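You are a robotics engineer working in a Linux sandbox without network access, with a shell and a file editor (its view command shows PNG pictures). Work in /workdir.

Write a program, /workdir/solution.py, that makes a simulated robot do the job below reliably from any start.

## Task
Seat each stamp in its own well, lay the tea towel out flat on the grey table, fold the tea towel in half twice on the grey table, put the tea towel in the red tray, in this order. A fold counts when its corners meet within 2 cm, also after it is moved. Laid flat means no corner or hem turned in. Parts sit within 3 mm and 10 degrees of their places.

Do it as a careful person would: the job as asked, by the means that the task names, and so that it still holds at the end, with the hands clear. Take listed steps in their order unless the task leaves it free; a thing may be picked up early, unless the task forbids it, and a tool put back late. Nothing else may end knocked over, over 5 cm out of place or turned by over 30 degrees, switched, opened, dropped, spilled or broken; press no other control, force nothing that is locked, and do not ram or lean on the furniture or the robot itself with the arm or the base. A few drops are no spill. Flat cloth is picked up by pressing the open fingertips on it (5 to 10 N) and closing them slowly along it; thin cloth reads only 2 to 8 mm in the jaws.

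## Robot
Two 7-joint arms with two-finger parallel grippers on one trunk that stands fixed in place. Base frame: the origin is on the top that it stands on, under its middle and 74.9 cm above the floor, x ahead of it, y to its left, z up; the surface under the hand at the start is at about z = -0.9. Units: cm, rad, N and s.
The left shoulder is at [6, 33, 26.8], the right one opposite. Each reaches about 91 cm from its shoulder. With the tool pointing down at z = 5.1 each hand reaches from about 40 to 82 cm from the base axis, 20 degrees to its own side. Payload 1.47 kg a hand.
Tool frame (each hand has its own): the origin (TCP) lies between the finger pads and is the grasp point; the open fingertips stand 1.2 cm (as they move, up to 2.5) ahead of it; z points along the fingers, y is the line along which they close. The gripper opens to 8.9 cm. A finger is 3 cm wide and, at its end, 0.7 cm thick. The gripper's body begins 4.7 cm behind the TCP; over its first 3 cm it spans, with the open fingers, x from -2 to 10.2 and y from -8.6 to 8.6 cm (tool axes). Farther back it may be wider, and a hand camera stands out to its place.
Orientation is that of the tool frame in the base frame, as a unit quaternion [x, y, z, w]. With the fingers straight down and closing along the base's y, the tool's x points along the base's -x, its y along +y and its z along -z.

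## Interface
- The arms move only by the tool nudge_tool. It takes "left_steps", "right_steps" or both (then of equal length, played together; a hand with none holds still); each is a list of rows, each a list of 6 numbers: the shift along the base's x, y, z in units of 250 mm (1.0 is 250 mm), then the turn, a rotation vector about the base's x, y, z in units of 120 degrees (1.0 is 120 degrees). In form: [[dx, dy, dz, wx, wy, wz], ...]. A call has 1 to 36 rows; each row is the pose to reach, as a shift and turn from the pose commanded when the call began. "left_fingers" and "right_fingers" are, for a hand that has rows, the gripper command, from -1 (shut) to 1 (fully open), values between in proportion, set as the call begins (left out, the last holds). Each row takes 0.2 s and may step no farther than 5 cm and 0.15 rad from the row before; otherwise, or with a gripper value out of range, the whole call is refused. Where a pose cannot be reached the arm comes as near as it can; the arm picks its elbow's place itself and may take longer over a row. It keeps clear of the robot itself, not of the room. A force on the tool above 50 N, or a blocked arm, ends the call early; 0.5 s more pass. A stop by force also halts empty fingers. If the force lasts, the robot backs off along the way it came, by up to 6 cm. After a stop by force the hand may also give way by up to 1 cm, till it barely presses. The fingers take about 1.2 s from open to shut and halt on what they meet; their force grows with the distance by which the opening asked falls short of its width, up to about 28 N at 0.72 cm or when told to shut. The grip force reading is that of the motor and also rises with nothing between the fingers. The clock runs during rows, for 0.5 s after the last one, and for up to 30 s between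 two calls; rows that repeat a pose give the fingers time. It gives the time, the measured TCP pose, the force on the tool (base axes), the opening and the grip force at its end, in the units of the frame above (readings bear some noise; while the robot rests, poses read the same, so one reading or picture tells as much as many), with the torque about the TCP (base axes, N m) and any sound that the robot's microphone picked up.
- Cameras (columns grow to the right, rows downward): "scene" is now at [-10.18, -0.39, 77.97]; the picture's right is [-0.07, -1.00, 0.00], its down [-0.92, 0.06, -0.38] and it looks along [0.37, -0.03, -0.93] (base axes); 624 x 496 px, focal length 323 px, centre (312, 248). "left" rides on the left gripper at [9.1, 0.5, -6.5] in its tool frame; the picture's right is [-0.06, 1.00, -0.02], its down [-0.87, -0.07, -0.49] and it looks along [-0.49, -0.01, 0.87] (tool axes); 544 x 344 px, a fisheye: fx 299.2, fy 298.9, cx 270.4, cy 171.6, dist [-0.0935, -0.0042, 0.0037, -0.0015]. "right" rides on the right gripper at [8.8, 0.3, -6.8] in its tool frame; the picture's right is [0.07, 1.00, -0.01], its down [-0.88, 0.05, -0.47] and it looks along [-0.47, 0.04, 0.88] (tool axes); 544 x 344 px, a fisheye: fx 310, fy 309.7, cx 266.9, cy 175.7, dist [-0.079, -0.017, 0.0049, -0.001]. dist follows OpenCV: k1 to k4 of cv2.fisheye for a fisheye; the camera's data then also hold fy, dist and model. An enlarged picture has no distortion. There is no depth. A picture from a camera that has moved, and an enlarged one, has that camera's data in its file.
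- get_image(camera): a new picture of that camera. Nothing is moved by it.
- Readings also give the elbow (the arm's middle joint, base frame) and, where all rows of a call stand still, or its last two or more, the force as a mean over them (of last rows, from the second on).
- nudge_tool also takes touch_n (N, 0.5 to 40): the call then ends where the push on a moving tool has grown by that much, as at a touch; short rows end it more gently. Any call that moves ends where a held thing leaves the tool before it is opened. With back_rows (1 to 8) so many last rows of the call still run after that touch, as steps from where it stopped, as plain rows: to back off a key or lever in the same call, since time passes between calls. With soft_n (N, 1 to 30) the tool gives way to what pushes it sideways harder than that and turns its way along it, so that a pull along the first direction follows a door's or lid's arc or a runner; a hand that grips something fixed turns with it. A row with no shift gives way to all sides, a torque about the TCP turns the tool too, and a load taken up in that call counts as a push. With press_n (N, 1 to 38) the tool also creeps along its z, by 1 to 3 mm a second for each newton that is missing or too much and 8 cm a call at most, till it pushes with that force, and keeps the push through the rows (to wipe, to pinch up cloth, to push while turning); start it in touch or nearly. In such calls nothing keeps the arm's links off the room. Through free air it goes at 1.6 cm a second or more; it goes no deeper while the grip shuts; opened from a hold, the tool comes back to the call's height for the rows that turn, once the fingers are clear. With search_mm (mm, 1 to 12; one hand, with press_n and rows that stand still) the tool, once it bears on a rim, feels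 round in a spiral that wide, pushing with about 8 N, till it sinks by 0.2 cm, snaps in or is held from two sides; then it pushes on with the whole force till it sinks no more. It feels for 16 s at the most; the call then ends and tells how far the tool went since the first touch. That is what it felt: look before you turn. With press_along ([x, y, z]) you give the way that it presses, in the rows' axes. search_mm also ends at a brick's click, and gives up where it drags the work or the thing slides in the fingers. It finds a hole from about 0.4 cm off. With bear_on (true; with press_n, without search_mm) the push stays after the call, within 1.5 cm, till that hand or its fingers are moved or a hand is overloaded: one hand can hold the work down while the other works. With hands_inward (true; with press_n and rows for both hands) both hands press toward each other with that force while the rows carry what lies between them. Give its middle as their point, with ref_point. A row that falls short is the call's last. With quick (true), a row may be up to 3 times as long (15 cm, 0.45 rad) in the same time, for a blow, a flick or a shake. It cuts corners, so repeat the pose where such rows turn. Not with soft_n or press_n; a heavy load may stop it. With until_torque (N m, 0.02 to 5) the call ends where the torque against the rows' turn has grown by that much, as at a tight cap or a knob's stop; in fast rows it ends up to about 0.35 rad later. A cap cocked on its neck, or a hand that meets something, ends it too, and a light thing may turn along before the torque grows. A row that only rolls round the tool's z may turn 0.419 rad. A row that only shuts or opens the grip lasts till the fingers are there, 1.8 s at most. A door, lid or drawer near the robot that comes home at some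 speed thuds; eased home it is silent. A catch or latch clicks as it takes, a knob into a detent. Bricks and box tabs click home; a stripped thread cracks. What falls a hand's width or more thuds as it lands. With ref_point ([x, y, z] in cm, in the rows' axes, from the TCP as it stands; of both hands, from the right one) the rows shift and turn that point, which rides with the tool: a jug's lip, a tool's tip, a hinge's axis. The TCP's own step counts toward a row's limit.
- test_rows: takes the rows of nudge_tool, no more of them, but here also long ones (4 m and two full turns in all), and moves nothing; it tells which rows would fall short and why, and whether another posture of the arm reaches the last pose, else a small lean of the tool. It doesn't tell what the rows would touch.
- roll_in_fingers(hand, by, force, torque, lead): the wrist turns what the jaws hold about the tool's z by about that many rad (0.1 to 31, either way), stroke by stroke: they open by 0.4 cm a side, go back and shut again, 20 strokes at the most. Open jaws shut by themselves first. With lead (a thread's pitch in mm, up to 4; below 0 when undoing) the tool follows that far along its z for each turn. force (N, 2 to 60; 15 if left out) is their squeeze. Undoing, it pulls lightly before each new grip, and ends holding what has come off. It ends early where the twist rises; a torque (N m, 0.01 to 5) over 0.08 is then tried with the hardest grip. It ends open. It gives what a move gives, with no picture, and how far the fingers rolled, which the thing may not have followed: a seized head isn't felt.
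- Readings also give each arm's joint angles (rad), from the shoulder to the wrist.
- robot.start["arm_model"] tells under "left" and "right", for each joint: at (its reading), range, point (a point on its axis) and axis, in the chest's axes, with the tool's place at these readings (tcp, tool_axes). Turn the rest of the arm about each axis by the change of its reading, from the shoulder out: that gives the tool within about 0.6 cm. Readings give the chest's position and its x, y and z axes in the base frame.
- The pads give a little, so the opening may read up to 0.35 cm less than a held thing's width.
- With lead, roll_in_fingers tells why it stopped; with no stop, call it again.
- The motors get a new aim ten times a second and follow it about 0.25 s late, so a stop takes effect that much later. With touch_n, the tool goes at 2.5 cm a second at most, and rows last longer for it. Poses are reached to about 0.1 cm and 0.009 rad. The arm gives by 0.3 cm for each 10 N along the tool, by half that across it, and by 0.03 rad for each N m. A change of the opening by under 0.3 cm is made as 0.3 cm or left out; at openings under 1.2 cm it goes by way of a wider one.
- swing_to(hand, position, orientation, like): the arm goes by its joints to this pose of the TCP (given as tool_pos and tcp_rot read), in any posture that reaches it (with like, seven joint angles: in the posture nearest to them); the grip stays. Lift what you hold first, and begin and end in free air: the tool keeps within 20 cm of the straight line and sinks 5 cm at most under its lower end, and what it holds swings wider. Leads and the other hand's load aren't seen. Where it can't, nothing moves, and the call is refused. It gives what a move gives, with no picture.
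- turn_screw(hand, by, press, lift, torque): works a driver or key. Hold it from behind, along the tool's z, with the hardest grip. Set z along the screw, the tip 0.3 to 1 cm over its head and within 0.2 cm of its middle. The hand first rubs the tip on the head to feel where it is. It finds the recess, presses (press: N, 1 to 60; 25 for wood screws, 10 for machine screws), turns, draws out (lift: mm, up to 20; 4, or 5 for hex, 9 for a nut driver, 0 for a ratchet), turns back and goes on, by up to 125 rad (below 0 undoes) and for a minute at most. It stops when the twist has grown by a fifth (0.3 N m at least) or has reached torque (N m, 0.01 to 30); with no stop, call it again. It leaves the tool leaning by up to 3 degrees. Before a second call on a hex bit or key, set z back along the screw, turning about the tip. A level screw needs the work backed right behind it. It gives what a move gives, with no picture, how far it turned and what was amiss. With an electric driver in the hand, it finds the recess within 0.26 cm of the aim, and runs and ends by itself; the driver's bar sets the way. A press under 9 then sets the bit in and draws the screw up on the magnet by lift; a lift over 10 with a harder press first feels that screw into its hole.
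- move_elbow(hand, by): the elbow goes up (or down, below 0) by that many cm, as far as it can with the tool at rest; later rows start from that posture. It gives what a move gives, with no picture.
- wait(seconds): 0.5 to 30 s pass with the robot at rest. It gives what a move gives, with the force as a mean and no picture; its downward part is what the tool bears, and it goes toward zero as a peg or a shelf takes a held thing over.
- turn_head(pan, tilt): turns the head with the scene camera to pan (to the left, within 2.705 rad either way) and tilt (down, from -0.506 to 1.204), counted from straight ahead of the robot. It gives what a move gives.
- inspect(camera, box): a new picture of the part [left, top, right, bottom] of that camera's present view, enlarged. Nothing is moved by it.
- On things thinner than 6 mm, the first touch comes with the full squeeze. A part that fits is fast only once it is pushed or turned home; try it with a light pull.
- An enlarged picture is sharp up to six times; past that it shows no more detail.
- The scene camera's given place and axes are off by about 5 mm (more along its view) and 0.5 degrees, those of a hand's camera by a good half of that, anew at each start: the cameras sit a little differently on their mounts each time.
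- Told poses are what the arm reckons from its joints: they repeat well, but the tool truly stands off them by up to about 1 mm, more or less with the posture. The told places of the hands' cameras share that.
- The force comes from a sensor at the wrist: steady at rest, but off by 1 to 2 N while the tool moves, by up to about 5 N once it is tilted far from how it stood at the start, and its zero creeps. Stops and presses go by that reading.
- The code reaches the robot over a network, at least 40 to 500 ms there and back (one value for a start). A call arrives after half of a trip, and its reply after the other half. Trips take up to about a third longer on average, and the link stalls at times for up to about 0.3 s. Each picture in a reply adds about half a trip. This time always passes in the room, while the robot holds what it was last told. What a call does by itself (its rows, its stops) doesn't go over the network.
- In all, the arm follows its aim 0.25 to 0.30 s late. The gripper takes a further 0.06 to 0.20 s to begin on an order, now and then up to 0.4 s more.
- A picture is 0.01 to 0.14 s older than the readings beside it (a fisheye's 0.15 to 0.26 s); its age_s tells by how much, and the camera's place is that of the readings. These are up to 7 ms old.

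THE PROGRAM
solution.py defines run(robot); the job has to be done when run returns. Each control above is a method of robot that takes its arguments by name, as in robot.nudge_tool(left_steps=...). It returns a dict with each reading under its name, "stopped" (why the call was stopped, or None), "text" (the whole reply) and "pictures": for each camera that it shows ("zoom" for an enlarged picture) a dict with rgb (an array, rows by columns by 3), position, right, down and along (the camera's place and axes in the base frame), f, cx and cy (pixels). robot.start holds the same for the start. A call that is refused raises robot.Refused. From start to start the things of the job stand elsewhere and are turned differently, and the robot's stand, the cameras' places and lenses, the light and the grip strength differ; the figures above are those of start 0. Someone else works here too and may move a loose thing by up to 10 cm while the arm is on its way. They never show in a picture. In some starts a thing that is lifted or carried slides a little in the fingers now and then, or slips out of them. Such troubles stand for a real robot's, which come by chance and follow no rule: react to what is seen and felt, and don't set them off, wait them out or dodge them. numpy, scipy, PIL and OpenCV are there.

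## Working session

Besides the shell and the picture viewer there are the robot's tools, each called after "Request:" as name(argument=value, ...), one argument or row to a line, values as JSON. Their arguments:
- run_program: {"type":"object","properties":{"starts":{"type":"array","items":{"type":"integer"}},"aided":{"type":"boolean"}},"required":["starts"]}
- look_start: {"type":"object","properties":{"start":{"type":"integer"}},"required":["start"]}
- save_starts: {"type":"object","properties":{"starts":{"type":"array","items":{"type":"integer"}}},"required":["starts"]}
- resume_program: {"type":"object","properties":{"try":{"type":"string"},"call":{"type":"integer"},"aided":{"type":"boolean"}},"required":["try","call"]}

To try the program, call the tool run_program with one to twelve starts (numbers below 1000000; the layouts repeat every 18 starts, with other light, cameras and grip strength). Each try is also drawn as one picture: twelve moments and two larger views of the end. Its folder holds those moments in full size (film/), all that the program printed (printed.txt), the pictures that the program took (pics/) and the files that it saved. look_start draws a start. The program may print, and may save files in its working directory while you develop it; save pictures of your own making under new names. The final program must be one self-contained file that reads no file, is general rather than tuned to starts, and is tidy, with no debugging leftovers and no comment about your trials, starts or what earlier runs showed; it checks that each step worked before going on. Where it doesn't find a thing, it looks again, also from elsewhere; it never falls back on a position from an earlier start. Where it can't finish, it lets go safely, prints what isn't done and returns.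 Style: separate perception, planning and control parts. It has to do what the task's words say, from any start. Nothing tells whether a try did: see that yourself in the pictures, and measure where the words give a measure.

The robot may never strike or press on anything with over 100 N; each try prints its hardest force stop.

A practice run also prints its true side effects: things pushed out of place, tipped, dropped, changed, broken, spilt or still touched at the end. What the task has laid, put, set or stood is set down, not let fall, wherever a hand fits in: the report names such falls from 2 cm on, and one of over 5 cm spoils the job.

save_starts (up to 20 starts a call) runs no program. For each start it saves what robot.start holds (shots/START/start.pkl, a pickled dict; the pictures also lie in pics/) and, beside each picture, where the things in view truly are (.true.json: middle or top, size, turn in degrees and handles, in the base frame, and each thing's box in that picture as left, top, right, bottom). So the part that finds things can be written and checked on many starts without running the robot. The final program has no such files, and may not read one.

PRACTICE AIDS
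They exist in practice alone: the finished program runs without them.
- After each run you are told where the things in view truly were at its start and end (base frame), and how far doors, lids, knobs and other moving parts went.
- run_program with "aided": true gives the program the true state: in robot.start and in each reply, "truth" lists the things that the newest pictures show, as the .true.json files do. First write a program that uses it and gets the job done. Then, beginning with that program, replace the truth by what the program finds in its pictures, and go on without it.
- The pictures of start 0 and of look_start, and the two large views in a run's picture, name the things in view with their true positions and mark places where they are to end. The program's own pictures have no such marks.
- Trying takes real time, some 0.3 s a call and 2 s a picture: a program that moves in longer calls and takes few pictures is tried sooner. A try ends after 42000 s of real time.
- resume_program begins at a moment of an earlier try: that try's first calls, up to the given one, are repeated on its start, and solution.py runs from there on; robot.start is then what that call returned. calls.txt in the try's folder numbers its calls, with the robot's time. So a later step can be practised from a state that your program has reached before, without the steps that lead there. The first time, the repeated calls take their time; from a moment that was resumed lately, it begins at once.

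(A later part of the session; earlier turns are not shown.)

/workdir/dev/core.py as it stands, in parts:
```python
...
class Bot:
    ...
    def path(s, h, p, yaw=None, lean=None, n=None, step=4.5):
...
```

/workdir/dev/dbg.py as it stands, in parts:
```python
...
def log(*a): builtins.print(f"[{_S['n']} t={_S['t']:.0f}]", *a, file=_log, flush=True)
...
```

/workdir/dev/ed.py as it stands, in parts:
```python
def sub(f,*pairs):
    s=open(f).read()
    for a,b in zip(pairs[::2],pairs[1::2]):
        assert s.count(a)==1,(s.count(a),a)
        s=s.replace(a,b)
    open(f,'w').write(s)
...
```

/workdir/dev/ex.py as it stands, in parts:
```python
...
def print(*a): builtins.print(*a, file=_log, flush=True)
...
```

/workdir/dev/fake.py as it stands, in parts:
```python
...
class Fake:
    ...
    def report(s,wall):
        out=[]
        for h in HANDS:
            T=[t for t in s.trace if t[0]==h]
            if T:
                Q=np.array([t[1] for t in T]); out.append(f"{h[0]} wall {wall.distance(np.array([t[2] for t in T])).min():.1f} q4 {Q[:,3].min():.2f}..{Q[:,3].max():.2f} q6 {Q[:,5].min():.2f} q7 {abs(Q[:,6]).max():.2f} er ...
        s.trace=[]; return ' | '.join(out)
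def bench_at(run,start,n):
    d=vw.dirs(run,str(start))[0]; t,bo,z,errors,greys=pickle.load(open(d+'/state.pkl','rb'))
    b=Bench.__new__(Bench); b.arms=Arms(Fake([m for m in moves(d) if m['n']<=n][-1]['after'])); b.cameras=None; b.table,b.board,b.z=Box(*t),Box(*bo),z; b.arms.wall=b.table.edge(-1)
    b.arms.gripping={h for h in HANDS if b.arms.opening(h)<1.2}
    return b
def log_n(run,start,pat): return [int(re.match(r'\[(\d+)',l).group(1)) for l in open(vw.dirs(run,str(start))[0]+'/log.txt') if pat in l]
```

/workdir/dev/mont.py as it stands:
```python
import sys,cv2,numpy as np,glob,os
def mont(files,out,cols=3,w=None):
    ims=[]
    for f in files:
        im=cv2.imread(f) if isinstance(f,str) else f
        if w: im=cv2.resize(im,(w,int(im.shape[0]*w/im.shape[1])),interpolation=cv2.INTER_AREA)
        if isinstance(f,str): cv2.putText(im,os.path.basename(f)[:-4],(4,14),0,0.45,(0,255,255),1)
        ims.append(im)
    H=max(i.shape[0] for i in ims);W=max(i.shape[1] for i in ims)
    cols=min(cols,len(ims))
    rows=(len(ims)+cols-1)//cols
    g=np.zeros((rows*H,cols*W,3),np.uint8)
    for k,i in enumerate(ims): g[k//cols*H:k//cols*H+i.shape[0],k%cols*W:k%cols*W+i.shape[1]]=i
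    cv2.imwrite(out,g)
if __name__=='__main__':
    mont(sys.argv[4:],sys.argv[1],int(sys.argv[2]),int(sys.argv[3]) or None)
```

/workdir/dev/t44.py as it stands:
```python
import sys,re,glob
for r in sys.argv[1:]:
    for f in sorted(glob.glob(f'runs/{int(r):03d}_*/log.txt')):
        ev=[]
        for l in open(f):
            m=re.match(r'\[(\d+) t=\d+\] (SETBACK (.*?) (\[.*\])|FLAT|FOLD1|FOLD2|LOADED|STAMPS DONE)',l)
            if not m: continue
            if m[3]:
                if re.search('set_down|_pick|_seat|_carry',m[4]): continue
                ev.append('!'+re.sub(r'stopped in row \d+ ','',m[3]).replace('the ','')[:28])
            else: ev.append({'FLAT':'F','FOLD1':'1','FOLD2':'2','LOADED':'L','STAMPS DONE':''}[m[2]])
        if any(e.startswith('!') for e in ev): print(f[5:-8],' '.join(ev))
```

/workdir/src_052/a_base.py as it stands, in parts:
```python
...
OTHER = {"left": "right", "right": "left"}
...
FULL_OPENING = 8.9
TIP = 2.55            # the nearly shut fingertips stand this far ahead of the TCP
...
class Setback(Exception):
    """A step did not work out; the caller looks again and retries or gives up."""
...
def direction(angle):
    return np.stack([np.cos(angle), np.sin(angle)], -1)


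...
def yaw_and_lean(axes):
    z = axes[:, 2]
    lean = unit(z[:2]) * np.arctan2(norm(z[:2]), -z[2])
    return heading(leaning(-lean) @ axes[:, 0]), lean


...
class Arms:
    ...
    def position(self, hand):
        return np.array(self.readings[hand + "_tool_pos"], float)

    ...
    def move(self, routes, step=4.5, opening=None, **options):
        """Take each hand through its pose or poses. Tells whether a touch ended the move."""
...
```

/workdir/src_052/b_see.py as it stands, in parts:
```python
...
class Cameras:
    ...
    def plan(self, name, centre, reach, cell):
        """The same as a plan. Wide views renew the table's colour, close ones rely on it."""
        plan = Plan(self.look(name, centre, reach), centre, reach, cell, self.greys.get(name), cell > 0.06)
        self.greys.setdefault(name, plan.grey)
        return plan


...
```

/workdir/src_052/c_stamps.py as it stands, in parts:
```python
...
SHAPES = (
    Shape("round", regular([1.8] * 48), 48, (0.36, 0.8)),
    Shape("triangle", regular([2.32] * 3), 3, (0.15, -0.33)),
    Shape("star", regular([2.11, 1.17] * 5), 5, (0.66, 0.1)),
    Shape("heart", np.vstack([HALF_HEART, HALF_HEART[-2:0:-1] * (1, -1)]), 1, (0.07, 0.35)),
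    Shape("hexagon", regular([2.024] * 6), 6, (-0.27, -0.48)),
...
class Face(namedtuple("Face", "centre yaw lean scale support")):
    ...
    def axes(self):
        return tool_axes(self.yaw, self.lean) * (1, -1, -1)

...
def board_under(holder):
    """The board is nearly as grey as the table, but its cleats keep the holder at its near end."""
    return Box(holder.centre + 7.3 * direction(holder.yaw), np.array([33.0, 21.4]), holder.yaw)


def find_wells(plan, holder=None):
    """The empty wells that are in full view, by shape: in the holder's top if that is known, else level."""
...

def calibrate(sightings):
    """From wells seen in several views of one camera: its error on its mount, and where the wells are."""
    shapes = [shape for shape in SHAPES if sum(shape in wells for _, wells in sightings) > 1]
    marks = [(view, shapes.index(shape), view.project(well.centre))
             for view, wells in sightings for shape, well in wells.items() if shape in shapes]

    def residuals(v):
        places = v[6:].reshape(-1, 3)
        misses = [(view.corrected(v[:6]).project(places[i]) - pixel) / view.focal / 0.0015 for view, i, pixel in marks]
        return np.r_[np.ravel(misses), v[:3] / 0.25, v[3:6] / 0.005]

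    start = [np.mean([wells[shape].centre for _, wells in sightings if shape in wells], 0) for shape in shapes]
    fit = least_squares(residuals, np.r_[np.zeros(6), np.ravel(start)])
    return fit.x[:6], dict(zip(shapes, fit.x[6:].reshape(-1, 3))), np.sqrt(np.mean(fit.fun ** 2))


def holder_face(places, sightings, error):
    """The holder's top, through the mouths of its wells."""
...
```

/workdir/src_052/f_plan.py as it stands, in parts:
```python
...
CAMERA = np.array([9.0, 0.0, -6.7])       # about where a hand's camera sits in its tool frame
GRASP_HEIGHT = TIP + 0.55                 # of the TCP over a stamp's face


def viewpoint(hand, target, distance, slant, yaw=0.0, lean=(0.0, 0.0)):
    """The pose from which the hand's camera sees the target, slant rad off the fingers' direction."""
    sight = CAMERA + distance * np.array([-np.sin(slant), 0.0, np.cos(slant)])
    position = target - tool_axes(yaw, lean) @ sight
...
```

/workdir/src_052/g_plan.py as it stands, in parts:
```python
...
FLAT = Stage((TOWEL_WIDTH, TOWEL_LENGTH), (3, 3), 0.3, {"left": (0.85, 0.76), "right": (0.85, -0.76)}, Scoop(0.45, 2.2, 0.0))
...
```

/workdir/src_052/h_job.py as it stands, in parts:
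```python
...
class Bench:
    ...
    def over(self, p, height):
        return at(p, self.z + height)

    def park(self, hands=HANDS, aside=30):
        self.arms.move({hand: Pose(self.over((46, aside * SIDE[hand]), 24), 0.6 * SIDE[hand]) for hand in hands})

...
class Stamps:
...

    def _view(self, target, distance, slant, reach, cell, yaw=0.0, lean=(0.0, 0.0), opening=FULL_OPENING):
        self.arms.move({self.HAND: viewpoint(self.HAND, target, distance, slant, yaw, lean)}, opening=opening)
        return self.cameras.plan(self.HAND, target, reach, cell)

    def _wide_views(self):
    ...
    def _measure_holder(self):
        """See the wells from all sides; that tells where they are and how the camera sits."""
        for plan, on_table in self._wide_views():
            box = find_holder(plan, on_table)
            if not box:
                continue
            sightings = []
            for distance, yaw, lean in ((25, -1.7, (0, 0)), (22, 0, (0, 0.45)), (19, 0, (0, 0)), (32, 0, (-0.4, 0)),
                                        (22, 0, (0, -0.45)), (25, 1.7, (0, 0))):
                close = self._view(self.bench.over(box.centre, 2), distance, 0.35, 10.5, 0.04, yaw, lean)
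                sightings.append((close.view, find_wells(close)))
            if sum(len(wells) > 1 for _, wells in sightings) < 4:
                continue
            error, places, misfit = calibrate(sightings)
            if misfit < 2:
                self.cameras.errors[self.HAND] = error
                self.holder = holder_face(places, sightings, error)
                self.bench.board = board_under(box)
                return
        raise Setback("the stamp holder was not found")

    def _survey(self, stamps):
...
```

```bash
cd /workdir && python3 dev/t44.py 052 2>&1 | cut -c1-260 | head -60; cat dev/t47.py; cat dev/t61.py
```

```text
052_start1002  F 1 2 L !forced !a corner has only now come f !a corner has only now come f !hands would meet !towel is not in sight !a corner has only now come f !a corner has only now come f
052_start1010  F 1 !forced !(left hand): held thing left !a corner or a hem is turned  F 1 2 L 
052_start1011  F 1 !forced !(right hand): held thing lef !towel did not open !(right hand): held thing lef !towel did not open F 1 2 L 
052_start1012  F 1 !forced !(right hand): held thing lef !towel did not open !(left hand): held thing left F 1 2 L 
052_start1013  !a corner or a hem is turned  !(left hand): held thing left !corner has moved !this is not a long hem !no long hem was found !a corner has only now come f !corner has moved !(right hand): held thing lef !towel did not open
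052_start1014  !a corner or a hem is turned  F 1 2 !forced !towel did not open !a corner or a hem is turned  !a corner or a hem is turned  !(right hand): held thing lef !(left hand): held thing left !a corner or a hem is turned 
052_start1021  F 1 2 L !forced !towel did not open !no long hem was found !this is not a long hem F 1 2 L 
052_start1035  F 1 2 L !forced !(left hand): held thing left F 1 2 L !towel does not lie folded in !hands would meet !hands would meet !hands would meet !hands would meet
052_start1049  F 1 2 L !forced !(left hand): held thing left !hands would meet !towel did not open !this is not a long hem !a corner has only now come f !(right hand): held thing lef F 1 2 L 
052_start1056  F 1 2 L !forced !(left hand): held thing left !towel did not open !(right hand): held thing lef F 1 2 L 
052_start1059  !towel did not open !(left hand): held thing left !hands would meet !hands would meet !hands would meet !a corner has only now come f F 1 2 L !forced
052_start1096  !towel is not in fingers F 1 2 !forced !(right hand): held thing lef !towel did not open !this is not a long hem !a corner has only now come f !(left hand): held thing left
"""t47.py run:start:n:gain,... cols width"""
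import sys; sys.path.insert(0,'dev')
import t45; from t45 import *
ims=[]; w=int(sys.argv[3]); keep={}
pa=t45.printed_area
def pa2(*a): keep['p']=pa(*a); return keep['p']
t45.printed_area=pa2
for item in sys.argv[1].split(','):
    r,s,n,g=item.split(':'); d=dirs(r,s)[0]; p=[p for p in load(d) if p['n']==int(n)][0]
    pl,T,C,o=make(d,p,float(g)); k=w/pl.rgb.shape[1]; im=cv2.resize(np.uint8(pl.rgb[...,::-1]),None,fx=k,fy=k)
    px=lambda q:np.int32((np.asarray(q)[...,:2]-pl.low)/pl.cell*k)[...,::-1].copy()
    try:
        o=o(); cv2.polylines(im,[px(pl.outline(keep['p']))],True,(255,160,0),1); cv2.polylines(im,[px(o)],True,(0,0,0),1)
    except Exception as e: print(item,repr(e))
    cv2.polylines(im,[px(T.corners())],True,(0,160,0),1)
    for c in px(C): cv2.circle(im,tuple(map(int,c)),3,(255,0,255),-1)
    im=im[::-1,::-1].copy(); cv2.putText(im,item,(3,12),0,0.42,(255,0,255),1); ims.append(im)
mont(ims,'out/m.png',int(sys.argv[2]))
"""sightings of the near corners in fold N: seen-expected, true-seen (bottom layers), and how the corner moved till landing"""
import sys; sys.path.insert(0,'dev')
from t58 import *
st=int(sys.argv[1])
for S in passes(sys.argv[2:]):
    if ('laid',st) not in S: continue
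    run,s=S['id'].replace(' ','').split(':'); L=[l for l in open(dirs(run,s)[0]+'/log.txt') if 'SEEN -1' in l and S['n','SCOOP',st]<int(l[1:].split()[0])<S['n','FEET',st]]
    r=eval(L[0].split('SEEN -1 ')[1]); low=np.argsort(S['scooped',st][:,0])[:2]; low=low[np.argsort(-S['scooped',st][low,1])]
    print(S['id'],L[0][1:].split()[0],*[f"| s-e {f(a)} t-s "+','.join(f(c) for c in b) for a,b in r],'| moved',f((S['placed',st]-S['scooped',st])[low,:2].ravel()))
```

```bash
cd /workdir && cat dev/dbg.py | cut -c1-220; cat dev/lib.py; cat dev/vw.py | head -40; ls runs | cut -c1-3 | uniq -c | tail -22 | tr '\n' ' '
```

```text
# ---- dev wrappers
import builtins, pickle, traceback, time as _time
_log = open("log.txt", "a")
np.set_printoptions(precision=2, suppress=True, linewidth=200)
_S = dict(n=0, truth={}, t=0, views=[], tag="")
def log(*a): builtins.print(f"[{_S['n']} t={_S['t']:.0f}]", *a, file=_log, flush=True)
def _keep(r):
    for t in r.get("truth") or []: _S["truth"][(t["name"], "top" in t)] = t
def thing(name, top=None):
    T = _S["truth"]
    return T.get((name, bool(top))) or T.get((name, not top))
_call0 = Arms.call
def _call(self, name, **k):
    if _S["n"] == 0: _keep(self.robot.start)
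    before = {a: b for a, b in self.readings.items() if a.startswith(("left", "right"))}
    r = _call0(self, name, **k)
    if "left_tool_pos" in r:
        with open("moves.pkl", "ab") as f: pickle.dump(dict(n=_S["n"] + 1, name=name, args=k, before=before, after={a: b for a, b in r.items() if a.startswith(("left", "right", "t", "stopped")) and a != "truth"}), f)
    _S["n"] += 1; _keep(r); _S["t"] = r.get("t", _S["t"])
    if r.get("stopped") and "touch_n" not in k: log("  STOP", r["stopped"])
    if name == "inspect":
        p = dict(r["pictures"]["zoom"]); p["rgb"] = cv2.imencode(".png", np.asarray(p["rgb"]))[1]
        st = [f.name for f in traceback.extract_stack()[-7:-2]]
        p.update(n=_S["n"], cam=k["camera"], truth={a[0]: b for a, b in _S["truth"].items()}, stack=st, tag=_S["tag"],
                 readings={a: b for a, b in self.readings.items() if a.startswith(("left", "right"))})
        with open("views.pkl", "ab") as f: pickle.dump(p, f)
    return r
Arms.call = _call
_move0 = Arms.move
def _move(self, routes, *a, **k):
    s = _move0(self, routes, *a, **k)
    if not s and "press_n" not in k:
        for h, r in routes.items():
            g = r if isinstance(r, Pose) else r[-1]
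            if norm(self.position(h) - g.position) > 0.6 or (g.yaw is not None and abs(wrap(self.yaw(h) - g.yaw)) > 0.1):
                log("  SHORT", h, np.array(g.position), g.yaw, "at", self.position(h), round(self.yaw(h), 2), traceback.extract_stack()[-2].name, traceback.extract_stack()[-3].name)
    return s
Arms.move = _move
def towel_log(tag):
    t = thing("tea towel")
    if t: log(tag, "TRUE", t["own_corners"], t["lies_open"], t["top_z"])
_init0 = Arms.__init__
def _init(self, robot):
    if "arm_model" not in robot.start:
        r = dict(robot.wait(seconds=0.5)); r["arm_model"] = {'left': {'at': [0.65747, 0.05568, 0.19268, 1.67936, -0.0096, 1.40621, -2.29179], 'range': [[-3.05433, 3.05433], [-2.02458, 2.05949], [-3.05433, 3.05433], [-0.0
        robot.start.update(r)
    _init0(self, robot)
Arms.__init__ = _init

NAMES=dict(star='yellow star stamp',triangle='green triangle stamp',round='red round stamp',square='blue square stamp',hexagon='teal hexagon stamp',heart='pink heart stamp')
def _sb(self, *a):
    Exception.__init__(self, *a); log("SETBACK", *a, [f.name for f in traceback.extract_stack()[-4:-1]])
Setback.__init__ = _sb
import sys,glob,pickle,re
sys.path.insert(0,'/workdir/dev')
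from mont import mont
for _f in sorted(glob.glob('/workdir/src/*.py')): exec(compile(open(_f).read(),_f,'exec'))
np.set_printoptions(precision=2,suppress=True,linewidth=200)
S7=[0,1,2,3,4,6,7,9,11,13,14,15]
def d7(s):
    D=pickle.load(open(f'/workdir/runs/007_start{s}/data.pkl','rb')); T={}
    for t in D['truth']: T.setdefault(t['name'],t)
    return D['views'],T
NAMES=dict(star='yellow star stamp',triangle='green triangle stamp',round='red round stamp',square='blue square stamp',hexagon='teal hexagon stamp',heart='pink heart stamp')
"""vw.py RUN starts(comma|all) regex(on 'n cam tag stack') cols width [pick e.g. -1 or 0:3]"""
import sys,glob,re,pickle,cv2,numpy as np
sys.path.insert(0,'dev')
from mont import mont
def load(d):
    out=[]
    try:
        with open(d+'/views.pkl','rb') as f:
            while True:
                try: out.append(pickle.load(f))
                except EOFError: break
    except FileNotFoundError: pass
    return out
def dec(p):
    p=dict(p);p['rgb']=cv2.imdecode(p['rgb'],1);return p
def dirs(run,starts='all'):
    ds=sorted(glob.glob(f'runs/{int(run):03d}_*'),key=lambda d:int(re.findall(r'start(\d+)',d)[0]))
    return ds if starts=='all' else [d for s in starts.split(',') for d in ds if re.findall(r'start(\d+)',d)[0]==s]
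def key(p): return f"{p['n']} {p['cam']} {p['tag']} {' '.join(p['stack'])}"
if __name__=='__main__':
    ims=[]
    for d in dirs(sys.argv[1],sys.argv[2]):
        V=[p for p in load(d) if re.search(sys.argv[3],key(p))]
        if len(sys.argv)>6:
            s=sys.argv[6]; V=V[slice(*[int(x) if x else None for x in s.split(':')])] if ':' in s else V[int(s):][:1]
        for p in V:
            im=dec(p)['rgb'][...,::-1];w=int(sys.argv[5]);im=cv2.resize(im,(w,im.shape[0]*w//im.shape[1]),interpolation=cv2.INTER_AREA)
            cv2.putText(im,f"s{d.split('start')[1]} {p['n']} {p['cam'][0]} {p['tag']}",(3,12),0,0.42,(255,0,255),1);ims.append(im)
    print(len(ims));mont(ims,'out/m.png',int(sys.argv[4]))
      1 033       1 034       1 035       1 036      12 037      12 038      12 039      12 040      12 041      12 042      12 048       1 049       1 050       1 051      12 052       1 053       1 054       1 055       1 056       1 057       1 058       1 059 
```

```bash
cd /workdir && for s in 1013 1014 1059 1096; do echo "== $s"; grep -n "LOOK\|PINCH\|SPAN\|SETBACK\|SHEET" runs/052_start$s/log.txt | head -12 | cut -c1-230; done; cat dev/t45.py | head -50
```

```text
== 1013
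14:[171 t=268] SETBACK stopped in row 1 (right hand): the held thing left the tool; the commanded pose is now the measured one ['_seat', '_move', 'move']
19:[203 t=309] LOOK 357 [([18.0, -12.6], 0.9, 'l'), ([24.1, -15.6], 0.53, 'l'), ([38.3, -14.2], 0.87, 'l')]
20:[213 t=326] PINCH True [('l', [21.18, -12.74, 0.34], 0.27, 5.0)]
21:[216 t=330] LOOK 466 [([23.2, 0.2], 0.88, 'r')]
22:[226 t=344] PINCH True [('r', [41.95, -2.84, 0.47], 0.36, 4.6)]
23:[229 t=355] SPAN 45.8
24:[238 t=371] LOOK 655 [([31.3, -2.1], 0.9, 'r')]
25:[249 t=387] PINCH True [('r', [34.83, -0.74, 0.51], 0.33, 3.2)]
26:[252 t=393] SPAN 34.9
27:[263 t=415] SHEET [[51.6, 20.0], [20.5, 21.3], [20.5, -21.4], [52.0, -20.2]] sides [31.08 42.7  31.53 40.19] skew -0.29 gaps [0.72 0.14 0.68 0.23] dent 0.61
28:[275 t=436] SHEET [[51.1, 21.1], [20.7, 21.3], [21.2, -21.7], [52.3, -20.4]] sides [30.43 42.94 31.18 41.56] skew -0.16 gaps [0.21 0.26 0.63 0.52] dent 0.62
29:[287 t=457] SHEET [[51.0, 21.4], [20.5, 21.2], [21.5, -21.8], [52.6, -20.2]] sides [30.43 42.99 31.15 41.64] skew -0.08 gaps [0.12 0.22 0.68 0.54] dent 0.65
== 1014
18:[204 t=285] LOOK 346 [([43.4, -5.5], 0.8, 'l'), ([26.3, 10.7], 0.78, 'r'), ([22.7, -2.0], 0.93, 'l')]
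19:[215 t=302] PINCH True [('l', [26.22, -3.68, 0.8], 0.25, 28.3)]
20:[218 t=306] LOOK 387 [([30.4, 2.1], 0.8, 'r')]
21:[228 t=319] PINCH True [('r', [46.13, 5.49, 0.65], 0.4, 6.5)]
22:[231 t=332] SPAN 44.4
23:[240 t=347] LOOK 679 [([39.3, 12.8], 0.92, 'l'), ([35.3, -0.7], 0.89, 'r')]
24:[250 t=361] PINCH True [('r', [38.22, 0.75, 0.75], 0.25, 28.0)]
25:[253 t=366] SPAN 34.8
26:[264 t=389] SHEET [[56.8, 21.0], [26.2, 23.3], [23.6, -16.9], [55.0, -17.5]] sides [30.64 40.3  31.48 38.55] skew 0.45 gaps [0.45 0.77 0.4  0.25] dent 0.43
27:[284 t=423] SHEET [[56.3, 20.9], [26.2, 23.7], [23.8, -18.3], [55.1, -18.7]] sides [30.17 42.09 31.21 39.6 ] skew -0.36 gaps [0.07 0.88 0.29 0.15] dent 0.55
28:[296 t=446] SHEET [[56.5, 20.6], [26.4, 23.6], [23.8, -18.1], [55.0, -19.1]] sides [30.19 41.75 31.2  39.72] skew -0.68 gaps [0.05 0.84 0.35 0.24] dent 0.54
29:[316 t=478] SHEET [[56.6, 20.2], [26.4, 23.4], [24.0, -18.9], [54.8, -19.3]] sides [30.3  42.34 30.83 39.52] skew -0.33 gaps [0.05 0.71 0.13 0.18] dent 0.64
== 1059
20:[203 t=328] LOOK 325 [([30.6, -12.8], 0.55, 'l')]
21:[213 t=344] PINCH True [('l', [29.06, -8.34, 0.44], 0.35, 18.0)]
22:[218 t=358] LOOK 282 []
23:[228 t=374] PINCH True [('r', [38.47, -0.37, 0.61], 0.31, 8.0)]
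24:[231 t=386] SPAN 41.0
25:[241 t=407] LOOK 449 [([36.7, 8.2], 0.9, 'r')]
26:[251 t=423] PINCH True [('r', [52.32, -12.9, 0.45], 0.27, 27.3)]
27:[254 t=430] SPAN 41.4
28:[265 t=454] SHEET [[36.1, 11.4], [20.0, 27.5], [25.5, -22.2], [45.4, -6.6]] sides [22.82 50.04 25.32 20.26] skew -7.28 gaps [0.77 1.47 0.31 1.02] dent 1.36
29:[265 t=454] SETBACK the towel did not open ['_sr2', 'run', '_smooth']
34:[298 t=501] LOOK 587 [([45.0, -5.3], 0.91, 'l'), ([37.0, 12.7], 0.53, 'r'), ([27.3, 23.2], 0.52, 'r')]
35:[309 t=521] PINCH True [('l', [42.59, -4.3, 0.47], 0.08, 28.2)]
== 1096
21:[207 t=319] LOOK 308 [([24.1, 0.3], 0.85, 'r'), ([22.3, -10.4], 0.89, 'l')]
22:[217 t=335] PINCH True [('l', [24.99, -10.51, 1.11], 0.24, 27.7)]
23:[220 t=339] LOOK 405 [([25.7, 5.4], 0.88, 'r')]
24:[230 t=353] PINCH True [('r', [38.66, 0.8, 1.35], 0.55, 4.0)]
25:[233 t=363] SPAN 39.0
26:[234 t=366] SETBACK the towel is not in the fingers ['_take_long_hem', '_fan_out', 'carry', 'check']
30:[259 t=399] LOOK 310 [([34.7, 8.4], 0.89, 'l'), ([24.2, 30.2], 0.52, 'r')]
31:[270 t=417] PINCH True [('l', [32.04, 11.18, 1.23], 0.24, 28.0)]
32:[275 t=429] LOOK 420 [([57.6, 8.9], 0.57, 'l')]
33:[285 t=442] PINCH True [('r', [23.32, 5.46, 1.28], 0.24, 27.4)]
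34:[288 t=451] SPAN 47.0
35:[298 t=468] LOOK 724 [([36.1, 15.4], 0.89, 'l'), ([33.4, 1.3], 0.91, 'r')]
"""t45.py SRC gains [kinds]: towel perception under added gain -> out/reg_SRC.pkl"""
import sys,glob,pickle,re,os
os.environ['OMP_NUM_THREADS']='1'; os.environ['OPENBLAS_NUM_THREADS']='1'
sys.path.insert(0,'dev')
from vw import *
SRC=os.environ.get('SRC','src')
for _f in sorted(glob.glob(f'/workdir/{SRC}/*.py')): exec(compile(open(_f).read(),_f,'exec'))
cv2.setNumThreads(1)
def kind(p):
    k=' '.join(p['stack'])
    for n,r in (('measure','measure plan'),('look',' look plan'),('take','_take plan'),('seen','_corners_seen plan')):
        if k.endswith(r): return n
LAST={}
def make(d,p,g):
    T,B,z,err,greys=pickle.load(open(d+'/state.pkl','rb')); T,B=LAST.get((d,g),Box(*T)),Box(*B); k=kind(p)
    q=dec(p)
    if g!=1: q['rgb']=np.uint8(np.clip(np.minimum(q['rgb']*g,255)+np.random.default_rng(0).normal(0,0.8,q['rgb'].shape),0,255))
    v=View(q); h,w=v.rgb.shape[:2]; c=v.slide(v.position+np.r_[(np.array([w/2,h/2])-v.centre)/v.focal,1]@v.axes,z)
    v=v.corrected(err.get(p['cam'],np.zeros(6))); C=np.array(p['truth']['tea towel']['own_corners'])
    lane=max(B.corners()[:,1].max()+25,0)
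    if k=='look': pl=Plan(v,at((37,lane+2),z),np.array([29,33]),0.125,greys[p['cam']])
    elif k=='measure': pl=Plan(v,at((T.edge(1).x_at(lane)-21,lane),z+.3),np.array([27,28]),0.1,greys[p['cam']]); T=LAST[d,g]=with_edge_of(T,find_table(pl))
    elif k=='take': pl=Plan(v,at(c,z+.1),10,0.08,greys[p['cam']])
    else: pl=Plan(v,at(C[norm(C[:,:2]-c[:2]).argmin()],z+.3),9,0.06,greys[p['cam']],False)
    flat=k in('measure','seen')
    class S: pass
    s=S(); s.bench=S(); s.bench.table,s.bench.board=T,B
    s.tray=S()
    for l in open(d+'/log.txt'):
        m=re.match(r'\[(\d+) t=\d+\] TRAY \[(.*?)\] \[(.*?)\] (\S+)',l)
        if m and int(m[1])<=p['n']: s.tray.box=Box(np.array(m[2].split(),float),np.array(m[3].split(),float),np.radians(float(m[4])))
    return pl,T,C,lambda: Towel.outline(s,pl,flat,*([k=='measure'] if SRC!='src_048' else []))
def one(d,p,g):
    k=kind(p)
    try:
        pl,T,C,o=make(d,p,g); o=o()
        if k=='measure': s=fit_sheet(o); return np.vstack([s.corners,[T.edge(1).x_at(-15),T.edge(1).x_at(15)]]),s.gaps
        if k=='seen':
            e=pl.xy.mean((0,1)); return corner_near(o,e,turned(np.diag((1 if T.edge(1).distance(e)<6 else -1,SIDE[p['cam']])),T.yaw))
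        return [(c.tip,c.score,c.hand) for c in find_corners(pl,o)]
    except (Setback,ValueError,IndexError,cv2.error) as e: return None
def job(d):
    out={}
    if not os.path.exists(d+'/state.pkl'): return out
    for p in load(d):
        if kind(p) in KINDS and 'tea towel' in p['truth']:
            for g in GAINS:
                if g==1 or '041' in d: out[d[5:],p['n'],kind(p),g]=(one(d,p,g),np.array(p['truth']['tea towel']['own_corners']))
    return out
if __name__=='__main__':
```

```bash
cd /workdir && python3 dev/t47.py 52:1013:203:1,52:1013:216:1,52:1013:238:1,52:1013:287:1,52:1014:204:1,52:1014:218:1,52:1014:240:1,52:1014:316:1 4 380
```

```text
(no output)
```

View /workdir/out/m.png

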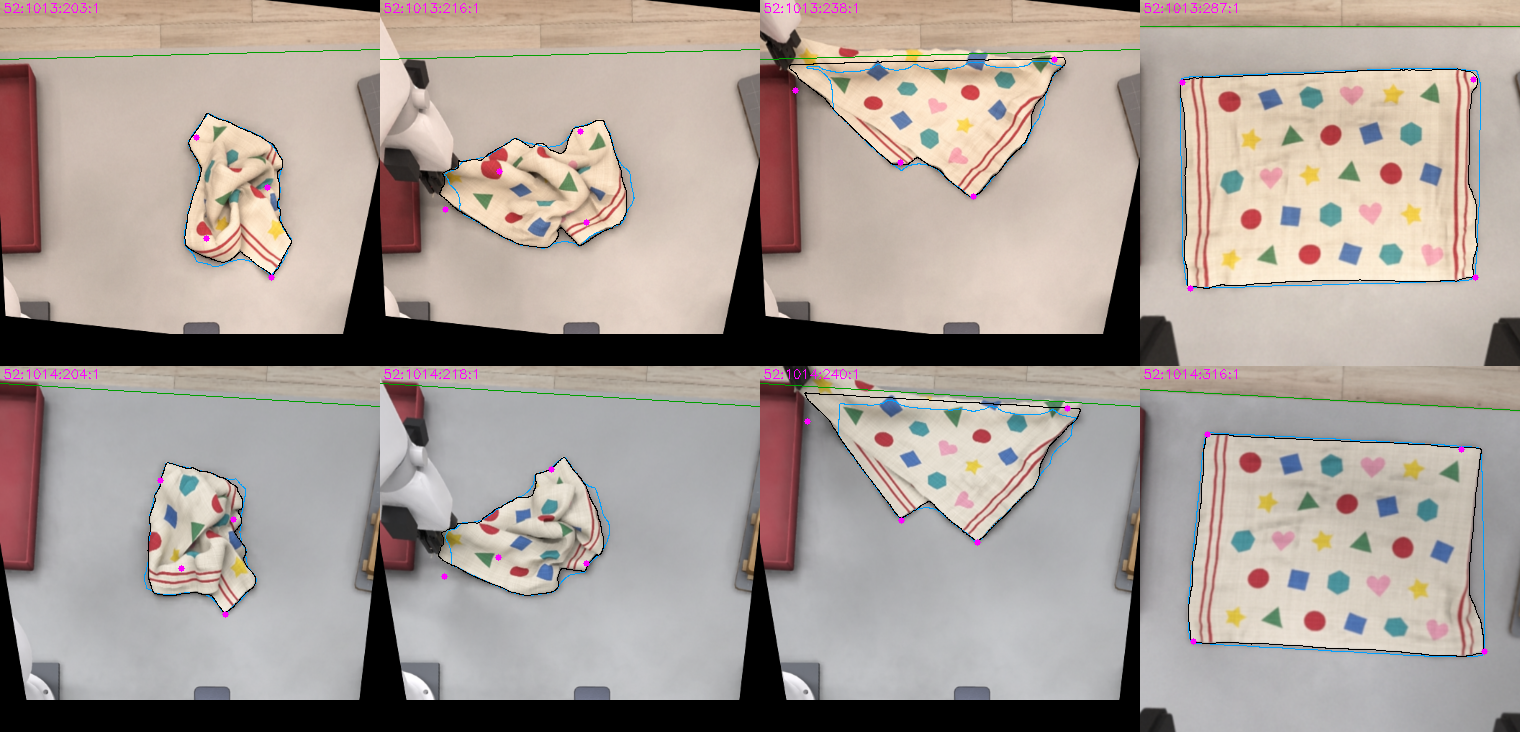

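```bash
cd /workdir && grep -h "SCOOP" runs/04[18]_*/log.txt runs/052_*/log.txt | python3 -c "
import sys
v=[]
for l in sys.stdin:
    r=eval(l.split('SCOOP ')[1]); v+=[x[2] for x in r]
print(sorted(v)[:12],len(v))"
grep -h "PINCH" runs/04[18]_*/log.txt runs/052_*/log.txt | python3 -c "
import sys
v=[]
for l in sys.stdin:
    r=eval('['+l.split(' [',1)[1]); v+=[x[2] for x in r]
print(sorted(v)[:50],len(v))"
python3 - <<'E'
import glob,re,numpy as np
for st in (0,1):
    D=[]
    for f in glob.glob('/workdir/runs/04[18]_*/log.txt')+glob.glob('/workdir/runs/052_*/log.txt'):
        k=0
        for l in open(f):
            if '] FLAT' in l: k=0
            if '] FOLD1' in l: k=1
            if 'SEEN -1' in l and k==st:
                r=eval(l.split('SEEN -1 ')[1])
                if len(r)==2:
                    D.append([np.add(a,np.mean(b,0)) if b else [np.nan]*2 for a,b in r])
    D=np.array(D); print(st,len(D),np.nanmean(D,0).round(2).tolist(),np.nanstd(D,0).round(2).tolist())
E
```

```text
[0.16, 0.19, 0.19, 0.19, 0.19, 0.19, 0.2, 0.2, 0.2, 0.2, 0.2, 0.2] 202
[0.0, 0.0, 0.0, 0.0, 0.0, 0.0, 0.0, 0.0, 0.0, 0.0, 0.0, 0.0, 0.0, 0.0, 0.0, 0.0, 0.0, 0.04, 0.08, 0.08, 0.09, 0.11, 0.11, 0.12, 0.12, 0.12, 0.15, 0.15, 0.15, 0.16, 0.17, 0.2, 0.2, 0.2, 0.2, 0.2, 0.2, 0.2, 0.2, 0.2, 0.2, 0.2, 0.2, 0.2, 0.2, 0.2, 0.2, 0.2, 0.21, 0.21] 263
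0 37 [[-0.03, -0.21], [-0.2, 0.23]] [[0.51, 0.37], [0.37, 0.35]]
1 33 [[0.39, -0.46], [nan, nan]] [[0.35, 0.53], [nan, nan]]<stdin>:13: RuntimeWarning: Mean of empty slice
numpy/lib/_nanfunctions_impl.py:2015: RuntimeWarning: Degrees of freedom <= 0 for slice.
  var = nanvar(a, axis=axis, dtype=dtype, out=out, ddof=ddof,
```

```bash
cd /workdir && ls runs/052_start1013; tail -5 runs/052_start1013/printed.txt; grep -h "SETBACK.*left the tool" runs/052_*/log.txt | sed 's/.*measured one//' | sort | uniq -c; grep -h -B3 "SETBACK the hands would meet" runs/052_start10{35,59,02}/log.txt | cut -c1-200 | head -24
```

```text
calls.txt
film
film.png
log.txt
moves.pkl
pics
printed.txt
solution.py
state.pkl
views.pkl
Starting over with the towel: this is not a long hem.
Starting over with the towel: no long hem was found.
Starting over with the towel: a corner has only now come free.
Starting over with the towel: the corner has moved.
Starting over with the towel: the towel did not open.
      3  ['_seat', '_carry', '_move', 'move']
      1  ['_seat', '_move', 'move']
      1  ['_stretch', 'through', '_move', 'move']
      4  ['_take_long_hem', '_hang_out', '_move', 'move']
      4  ['carry', 'through', '_move', 'move']
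      4  ['set_down', 'go', '_move', 'move']
      8  ['shut_and_lift', 'shift', '_move', 'move']
[1221 t=1968] LOOK 154 []
[1231 t=1982] PINCH True [('l', [28.7, 6.27, 1.81], 0.36, 28.2)]
[1236 t=1996] LOOK 27 []
[1236 t=1996] SETBACK the hands would meet ['_take', '_move', 'move', '_mind_hands']
--
[1262 t=2028] LOOK 245 []
[1272 t=2041] PINCH True [('l', [41.49, 19.29, 1.09], 0.21, 27.4)]
[1277 t=2054] LOOK 129 [([44.7, 13.6], 0.67, 'l'), ([46.5, 17.9], 0.51, 'r')]
[1277 t=2054] SETBACK the hands would meet ['_take', '_move', 'move', '_mind_hands']
--
[1303 t=2088] LOOK 177 []
[1313 t=2101] PINCH True [('l', [48.22, 16.09, 1.4], 0.21, 27.7)]
[1318 t=2114] LOOK 136 []
[1318 t=2114] SETBACK the hands would meet ['_take', '_move', 'move', '_mind_hands']
--
[1344 t=2148] LOOK 123 []
[1354 t=2161] PINCH True [('l', [48.59, 18.37, 1.38], 0.23, 27.2)]
[1360 t=2176] LOOK 188 [([58.0, 23.8], 0.57, 'l')]
[1360 t=2176] SETBACK the hands would meet ['_take', '_move', 'move', '_mind_hands']
--
[332 t=554] LOOK 383 [([16.6, -14.9], 0.59, 'r'), ([14.2, 7.4], 0.54, 'l')]
[343 t=574] PINCH True [('l', [11.63, -3.15, 0.98], 0.2, 27.9)]
[348 t=587] LOOK 37 []
[348 t=587] SETBACK the hands would meet ['_take', '_move', 'move', '_mind_hands']
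```

```bash
cd /workdir && cat dev/t48.py && cat dev/t46.py && sed -n 50,60p dev/t45.py && cat > /tmp/p.py <<'E'
import sys; sys.path.insert(0,'dev')
from ed import *
# A
sub('src/c_stamps.py',
'''def calibrate(sightings):
    """From wells seen in several views of one camera: its error on its mount, and where the wells are."""
    shapes = [shape for shape in SHAPES if sum(shape in wells for _, wells in sightings) > 1]
''','''def calibrate(sightings, known):
    """From wells seen in several views of one camera: its error on its mount, and where the wells are if not known."""
    shapes = list(known) or [shape for shape in SHAPES if sum(shape in wells for _, wells in sightings) > 1]
''',
'''        return np.r_[np.ravel(misses), v[:3] / 0.25, v[3:6] / 0.005]

    start = [np.mean([wells[shape].centre for _, wells in sightings if shape in wells], 0) for shape in shapes]
''','''        strays = [(place - sure) / 0.03 for place, sure in zip(places, known.values())]
        return np.r_[np.ravel(misses), np.ravel(strays), v[:3] / 0.25, v[3:6] / 0.005]

    start = list(known.values()) or [np.mean([wells[shape].centre for _, wells in sightings if shape in wells], 0)
                                     for shape in shapes]
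''')
sub('src/h_job.py',
'''    def _view(self, target, distance, slant, reach, cell, yaw=0.0, lean=(0.0, 0.0), opening=FULL_OPENING):
        self.arms.move({self.HAND: viewpoint(self.HAND, target, distance, slant, yaw, lean)}, opening=opening)
        return self.cameras.plan(self.HAND, target, reach, cell)
''','''    def _view(self, target, distance, slant, reach, cell, yaw=0.0, lean=(0.0, 0.0), opening=FULL_OPENING, hand=HAND):
        self.arms.move({hand: viewpoint(hand, target, distance, slant, yaw, lean)}, opening=opening)
        return self.cameras.plan(hand, target, reach, cell)
''',
'''            sightings = []
            for distance, yaw, lean in ((25, -1.7, (0, 0)), (22, 0, (0, 0.45)), (19, 0, (0, 0)), (32, 0, (-0.4, 0)),
                                        (22, 0, (0, -0.45)), (25, 1.7, (0, 0))):
                close = self._view(self.bench.over(box.centre, 2), distance, 0.35, 10.5, 0.04, yaw, lean)
                sightings.append((close.view, find_wells(close)))
            if sum(len(wells) > 1 for _, wells in sightings) < 4:
                continue
            error, places, misfit = calibrate(sightings)
            if misfit < 2:
                self.cameras.errors[self.HAND] = error
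                self.holder = holder_face(places, sightings, error)
                self.bench.board = board_under(box)
                return
        raise Setback("the stamp holder was not found")
''','''            sightings = self._sight_wells(self.HAND, box)
            if sum(len(wells) > 1 for _, wells in sightings) < 4:
                continue
            error, places, misfit = calibrate(sightings, {})
            if misfit < 2:
                self.cameras.errors[self.HAND] = error
                self.holder = holder_face(places, sightings, error)
                self.bench.board = board_under(box)
                return self._measure_other_camera(box, places)
        raise Setback("the stamp holder was not found")

    def _measure_other_camera(self, box, places):
        hand = OTHER[self.HAND]
        self.bench.park([self.HAND], 56)
        with suppress(Setback):
            error, _, misfit = calibrate(self._sight_wells(hand, box), places)
            if misfit < 2:
                self.cameras.errors[hand] = error
        self.bench.park([hand])

    def _sight_wells(self, hand, box):
        plans = [self._view(self.bench.over(box.centre, 2), distance, 0.35, 10.5, 0.04, yaw, lean, hand=hand)
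                 for distance, yaw, lean in WELL_VIEWS[hand]]
        return [(plan.view, find_wells(plan)) for plan in plans]
''')
sub('src/f_plan.py',
'''GRASP_HEIGHT = TIP + 0.55                 # of the TCP over a stamp's face
''','''GRASP_HEIGHT = TIP + 0.55                 # of the TCP over a stamp's face
# The distance, yaw and lean of the views of the wells by which each hand's camera is measured.
WELL_VIEWS = {"right": ((25, -1.7, (0, 0)), (22, 0, (0, 0.45)), (19, 0, (0, 0)), (32, 0, (-0.4, 0)),
                        (22, 0, (0, -0.45)), (25, 1.7, (0, 0))),
              "left": ((22, 0, (0, -0.5)), (32, -1.3, (0, -0.7)))}
''')
E
python3 /tmp/p.py && cat > /tmp/t.py <<'E'
import sys; sys.path.insert(0,'dev')
from fake import *
for s in (1002,1010,1013,1021,1035,1096):
    n=log_n(52,s,'PICK')[0]
    b=bench_at(52,s,36); a=b.arms; c=b.board.centre-7.3*direction(b.board.yaw)
    print(s,c.round(1),a.position('right'))
    b.park(['right'],56); print(' ',a.robot.report(a.wall))
    for d,y,l in WELL_VIEWS['left']:
        p=viewpoint('left',b.over(c,2),d,0.35,y,l); a.move({'left':p})
        T=[t for t in a.robot.trace]; print(' ',p.position.round(1),yaw_and_lean(a.axes('left'))[1].round(2),'minz',min(t[3][2] for t in T).round(1),a.robot.report(a.wall))
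    b.park(['left']); print(' ',a.robot.report(a.wall))
E
python3 /tmp/t.py
```

```text
"""partner choice after the fan-out"""
import sys; sys.path.insert(0,'dev')
from t45 import *
ims=[]
for r in sys.argv[1:]:
  for d in dirs(r):
    if not os.path.exists(d+'/state.pkl'): continue
    L=open(d+'/log.txt').read()
    for p in load(d):
        if kind(p)!='look' or 'tea towel' not in p['truth']: continue
        prev=[m for m in re.findall(r'\[(\d+) t=\d+\] (SPAN|LOOK|SETBACK)',L) if int(m[0])<p['n']]
        if not prev or prev[-1][1]!='SPAN': continue
        R=p['readings']; hand=min(HANDS,key=lambda h:R[h+'_grip_width']); held=np.array(R[hand+'_tool_pos'][:2])
        pl,T,C,o=make(d,p,1); o=o(); cs=find_corners(pl,o); i=norm(C[:,:2]-held).argmin(); j=i^1
        s=partner(cs,hand,held); ok=s is not None and norm(s.tip-C[j,:2])<3.5
        tag=f"{r}:{d.split('start')[1]}:{p['n']}"
        if not ok:
            print(tag,hand[0],'held off',norm(C[i,:2]-held).round(1),'true',C[j],'chosen',s and s.tip.round(1))
            k=0.8; im=cv2.resize(np.uint8(pl.rgb[...,::-1]),None,fx=k,fy=k); px=lambda q:np.int32((np.asarray(q)[...,:2]-pl.low)/pl.cell*k)[...,::-1].copy()
            cv2.polylines(im,[px(o)],True,(0,0,0),1)
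            for n,c in enumerate(px(C)): cv2.circle(im,tuple(map(int,c)),4,(0,200,0) if n==j else (255,0,255),-1)
            if s: cv2.circle(im,tuple(map(int,px(s.tip))),8,(255,0,0),2)
            im=im[::-1,::-1].copy(); cv2.putText(im,tag,(3,12),0,0.42,(255,0,255),1); ims.append(im)
        else: print('ok',end=' ')
mont(ims,'out/m.png',4)
"""compare out/reg_X with the reference at gain 1"""
import sys,pickle,numpy as np
norm=lambda v:np.linalg.norm(v,axis=-1)
A=pickle.load(open('out/reg_src_048.pkl','rb')); B=pickle.load(open(f'out/reg_{sys.argv[1]}.pkl','rb')); N=int(sys.argv[2]) if len(sys.argv)>2 else 0
def found(r,C): return {i for i,c in enumerate(C) for t,s,h in r or [] if s>0.75 and norm(t-c[:2])<2}
S={}
for (d,n,k,g),(r,C) in B.items():
    ref=A[d,n,k,1][0]
    if k=='measure': e=9 if r is None or ref is None else np.abs(r[0]-ref[0]).max()
    elif k=='seen': e=0 if r is None and ref is None else 9 if r is None else -9 if ref is None else norm(r-ref)
    else: e=len(found(ref,C))-len(found(r,C))+(9 if r is None else 0)
    S.setdefault((k,g),[]).append((e,f"{int(d[:3])}:{d.split('start')[1]}:{n}"))
for (k,g),L in sorted(S.items()):
    e=np.array([a for a,_ in L]); print(k,g,len(e),'>0.35:',(e>0.35).sum(),'>0.9:',(e>0.9).sum(),'none',(e>8).sum(),'gained',(e<0).sum(),' '.join(f'{b}={a:.1f}' for a,b in sorted(L)[::-1][:N] if a>0.35))
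if __name__=='__main__':
    from multiprocessing import Pool
    GAINS=eval(sys.argv[1]); KINDS=sys.argv[2].split(',') if len(sys.argv)>2 else ('measure','look','take','seen'); R={}
    with Pool(os.cpu_count()) as P:
        for o in P.imap_unordered(job,dirs(41)+dirs(48)+dirs(39)): R.update(o)
    pickle.dump(R,open(f'out/reg_{SRC}.pkl','wb')); print(len(R))
1002 [ 33.3 -37.6] [ 50.07 -37.71  28.41]
  r wall 26.0 q4 2.04..2.07 q6 1.12 q7 0.09 err 0.0
  [ 31.9 -30.9  13.7] [ 0.  -0.5] minz 13.7 l wall 22.4 q4 1.71..2.34 q6 0.41 q7 1.12 err 0.0
  [ 33.8 -24.   20.6] [ 0.  -0.7] minz 14.3 l wall 38.3 q4 1.75..2.05 q6 0.23 q7 1.00 err 0.0
  l wall 23.2 q4 2.06..2.35 q6 0.44 q7 0.85 err 0.0
1010 [ 38.7 -35. ] [ 38.71 -35.41  18.43]
  r wall 12.7 q4 2.05..2.57 q6 0.99 q7 1.64 err 0.0
  [ 37.2 -28.3  13.9] [-0.  -0.5] minz 13.9 l wall 24.9 q4 1.69..2.30 q6 0.45 q7 0.98 err 0.0
  [ 39.2 -21.4  20.8] [ 0.  -0.7] minz 14.5 l wall 40.6 q4 1.73..2.01 q6 0.30 q7 0.85 err 0.0
  l wall 25.8 q4 2.00..2.30 q6 0.52 q7 0.94 err 0.0
1013 [ 30.7 -43.1] [ 47.05 -39.89  28.08]
  r wall 27.0 q4 2.07..2.12 q6 1.10 q7 0.11 err 0.0
  [ 28.8 -35.2  12.5] [ 0.04 -0.61] minz 12.5 l wall 26.9 q4 1.68..2.35 q6 0.23 q7 1.14 err 0.0
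  [ 31.2 -29.5  20.1] [ 0.  -0.7] minz 13.1 l wall 40.6 q4 1.71..1.90 q6 0.23 q7 1.02 err 0.0
  l wall 27.8 q4 1.94..2.36 q6 0.40 q7 0.78 err 0.0
1021 [ 30.8 -40.1] [ 47.61 -39.92  28.31]
  r wall 26.2 q4 2.06..2.10 q6 1.11 q7 0.10 err 0.0
  [ 29.2 -33.   13.3] [ 0.01 -0.53] minz 13.3 l wall 18.6 q4 1.70..2.36 q6 0.35 q7 1.01 err 0.0
  [ 31.3 -26.5  20.4] [-0.  -0.7] minz 14.0 l wall 32.4 q4 1.73..2.02 q6 0.20 q7 0.90 err 0.0
  l wall 18.8 q4 2.03..2.36 q6 0.40 q7 0.77 err 0.0
1035 [ 31.7 -32.1] [ 33.48 -32.45  18.29]
  r wall 15.0 q4 2.05..2.64 q6 1.09 q7 1.25 err 0.0
  [ 30.2 -25.4  13.9] [ 0.  -0.5] minz 13.9 l wall 23.8 q4 1.98..2.38 q6 0.32 q7 1.01 err 0.0
  [ 32.2 -18.5  20.7] [ 0.  -0.7] minz 14.5 l wall 38.0 q4 2.01..2.27 q6 0.18 q7 0.88 err 0.0
  l wall 24.2 q4 2.24..2.40 q6 0.43 q7 0.92 err 0.0
1096 [ 34.3 -39.6] [ 50.35 -35.33  28.89]
  r wall 25.4 q4 2.03..2.07 q6 1.13 q7 0.09 err 0.0
  [ 32.5 -32.3  13.6] [ 0.02 -0.56] minz 13.6 l wall 25.8 q4 1.69..2.32 q6 0.34 q7 1.02 err 0.0
  [ 34.8 -26.   20.9] [-0.  -0.7] minz 14.3 l wall 39.3 q4 1.71..1.96 q6 0.26 q7 0.89 err 0.0
  l wall 26.3 q4 1.97..2.32 q6 0.46 q7 0.80 err 0.0
```

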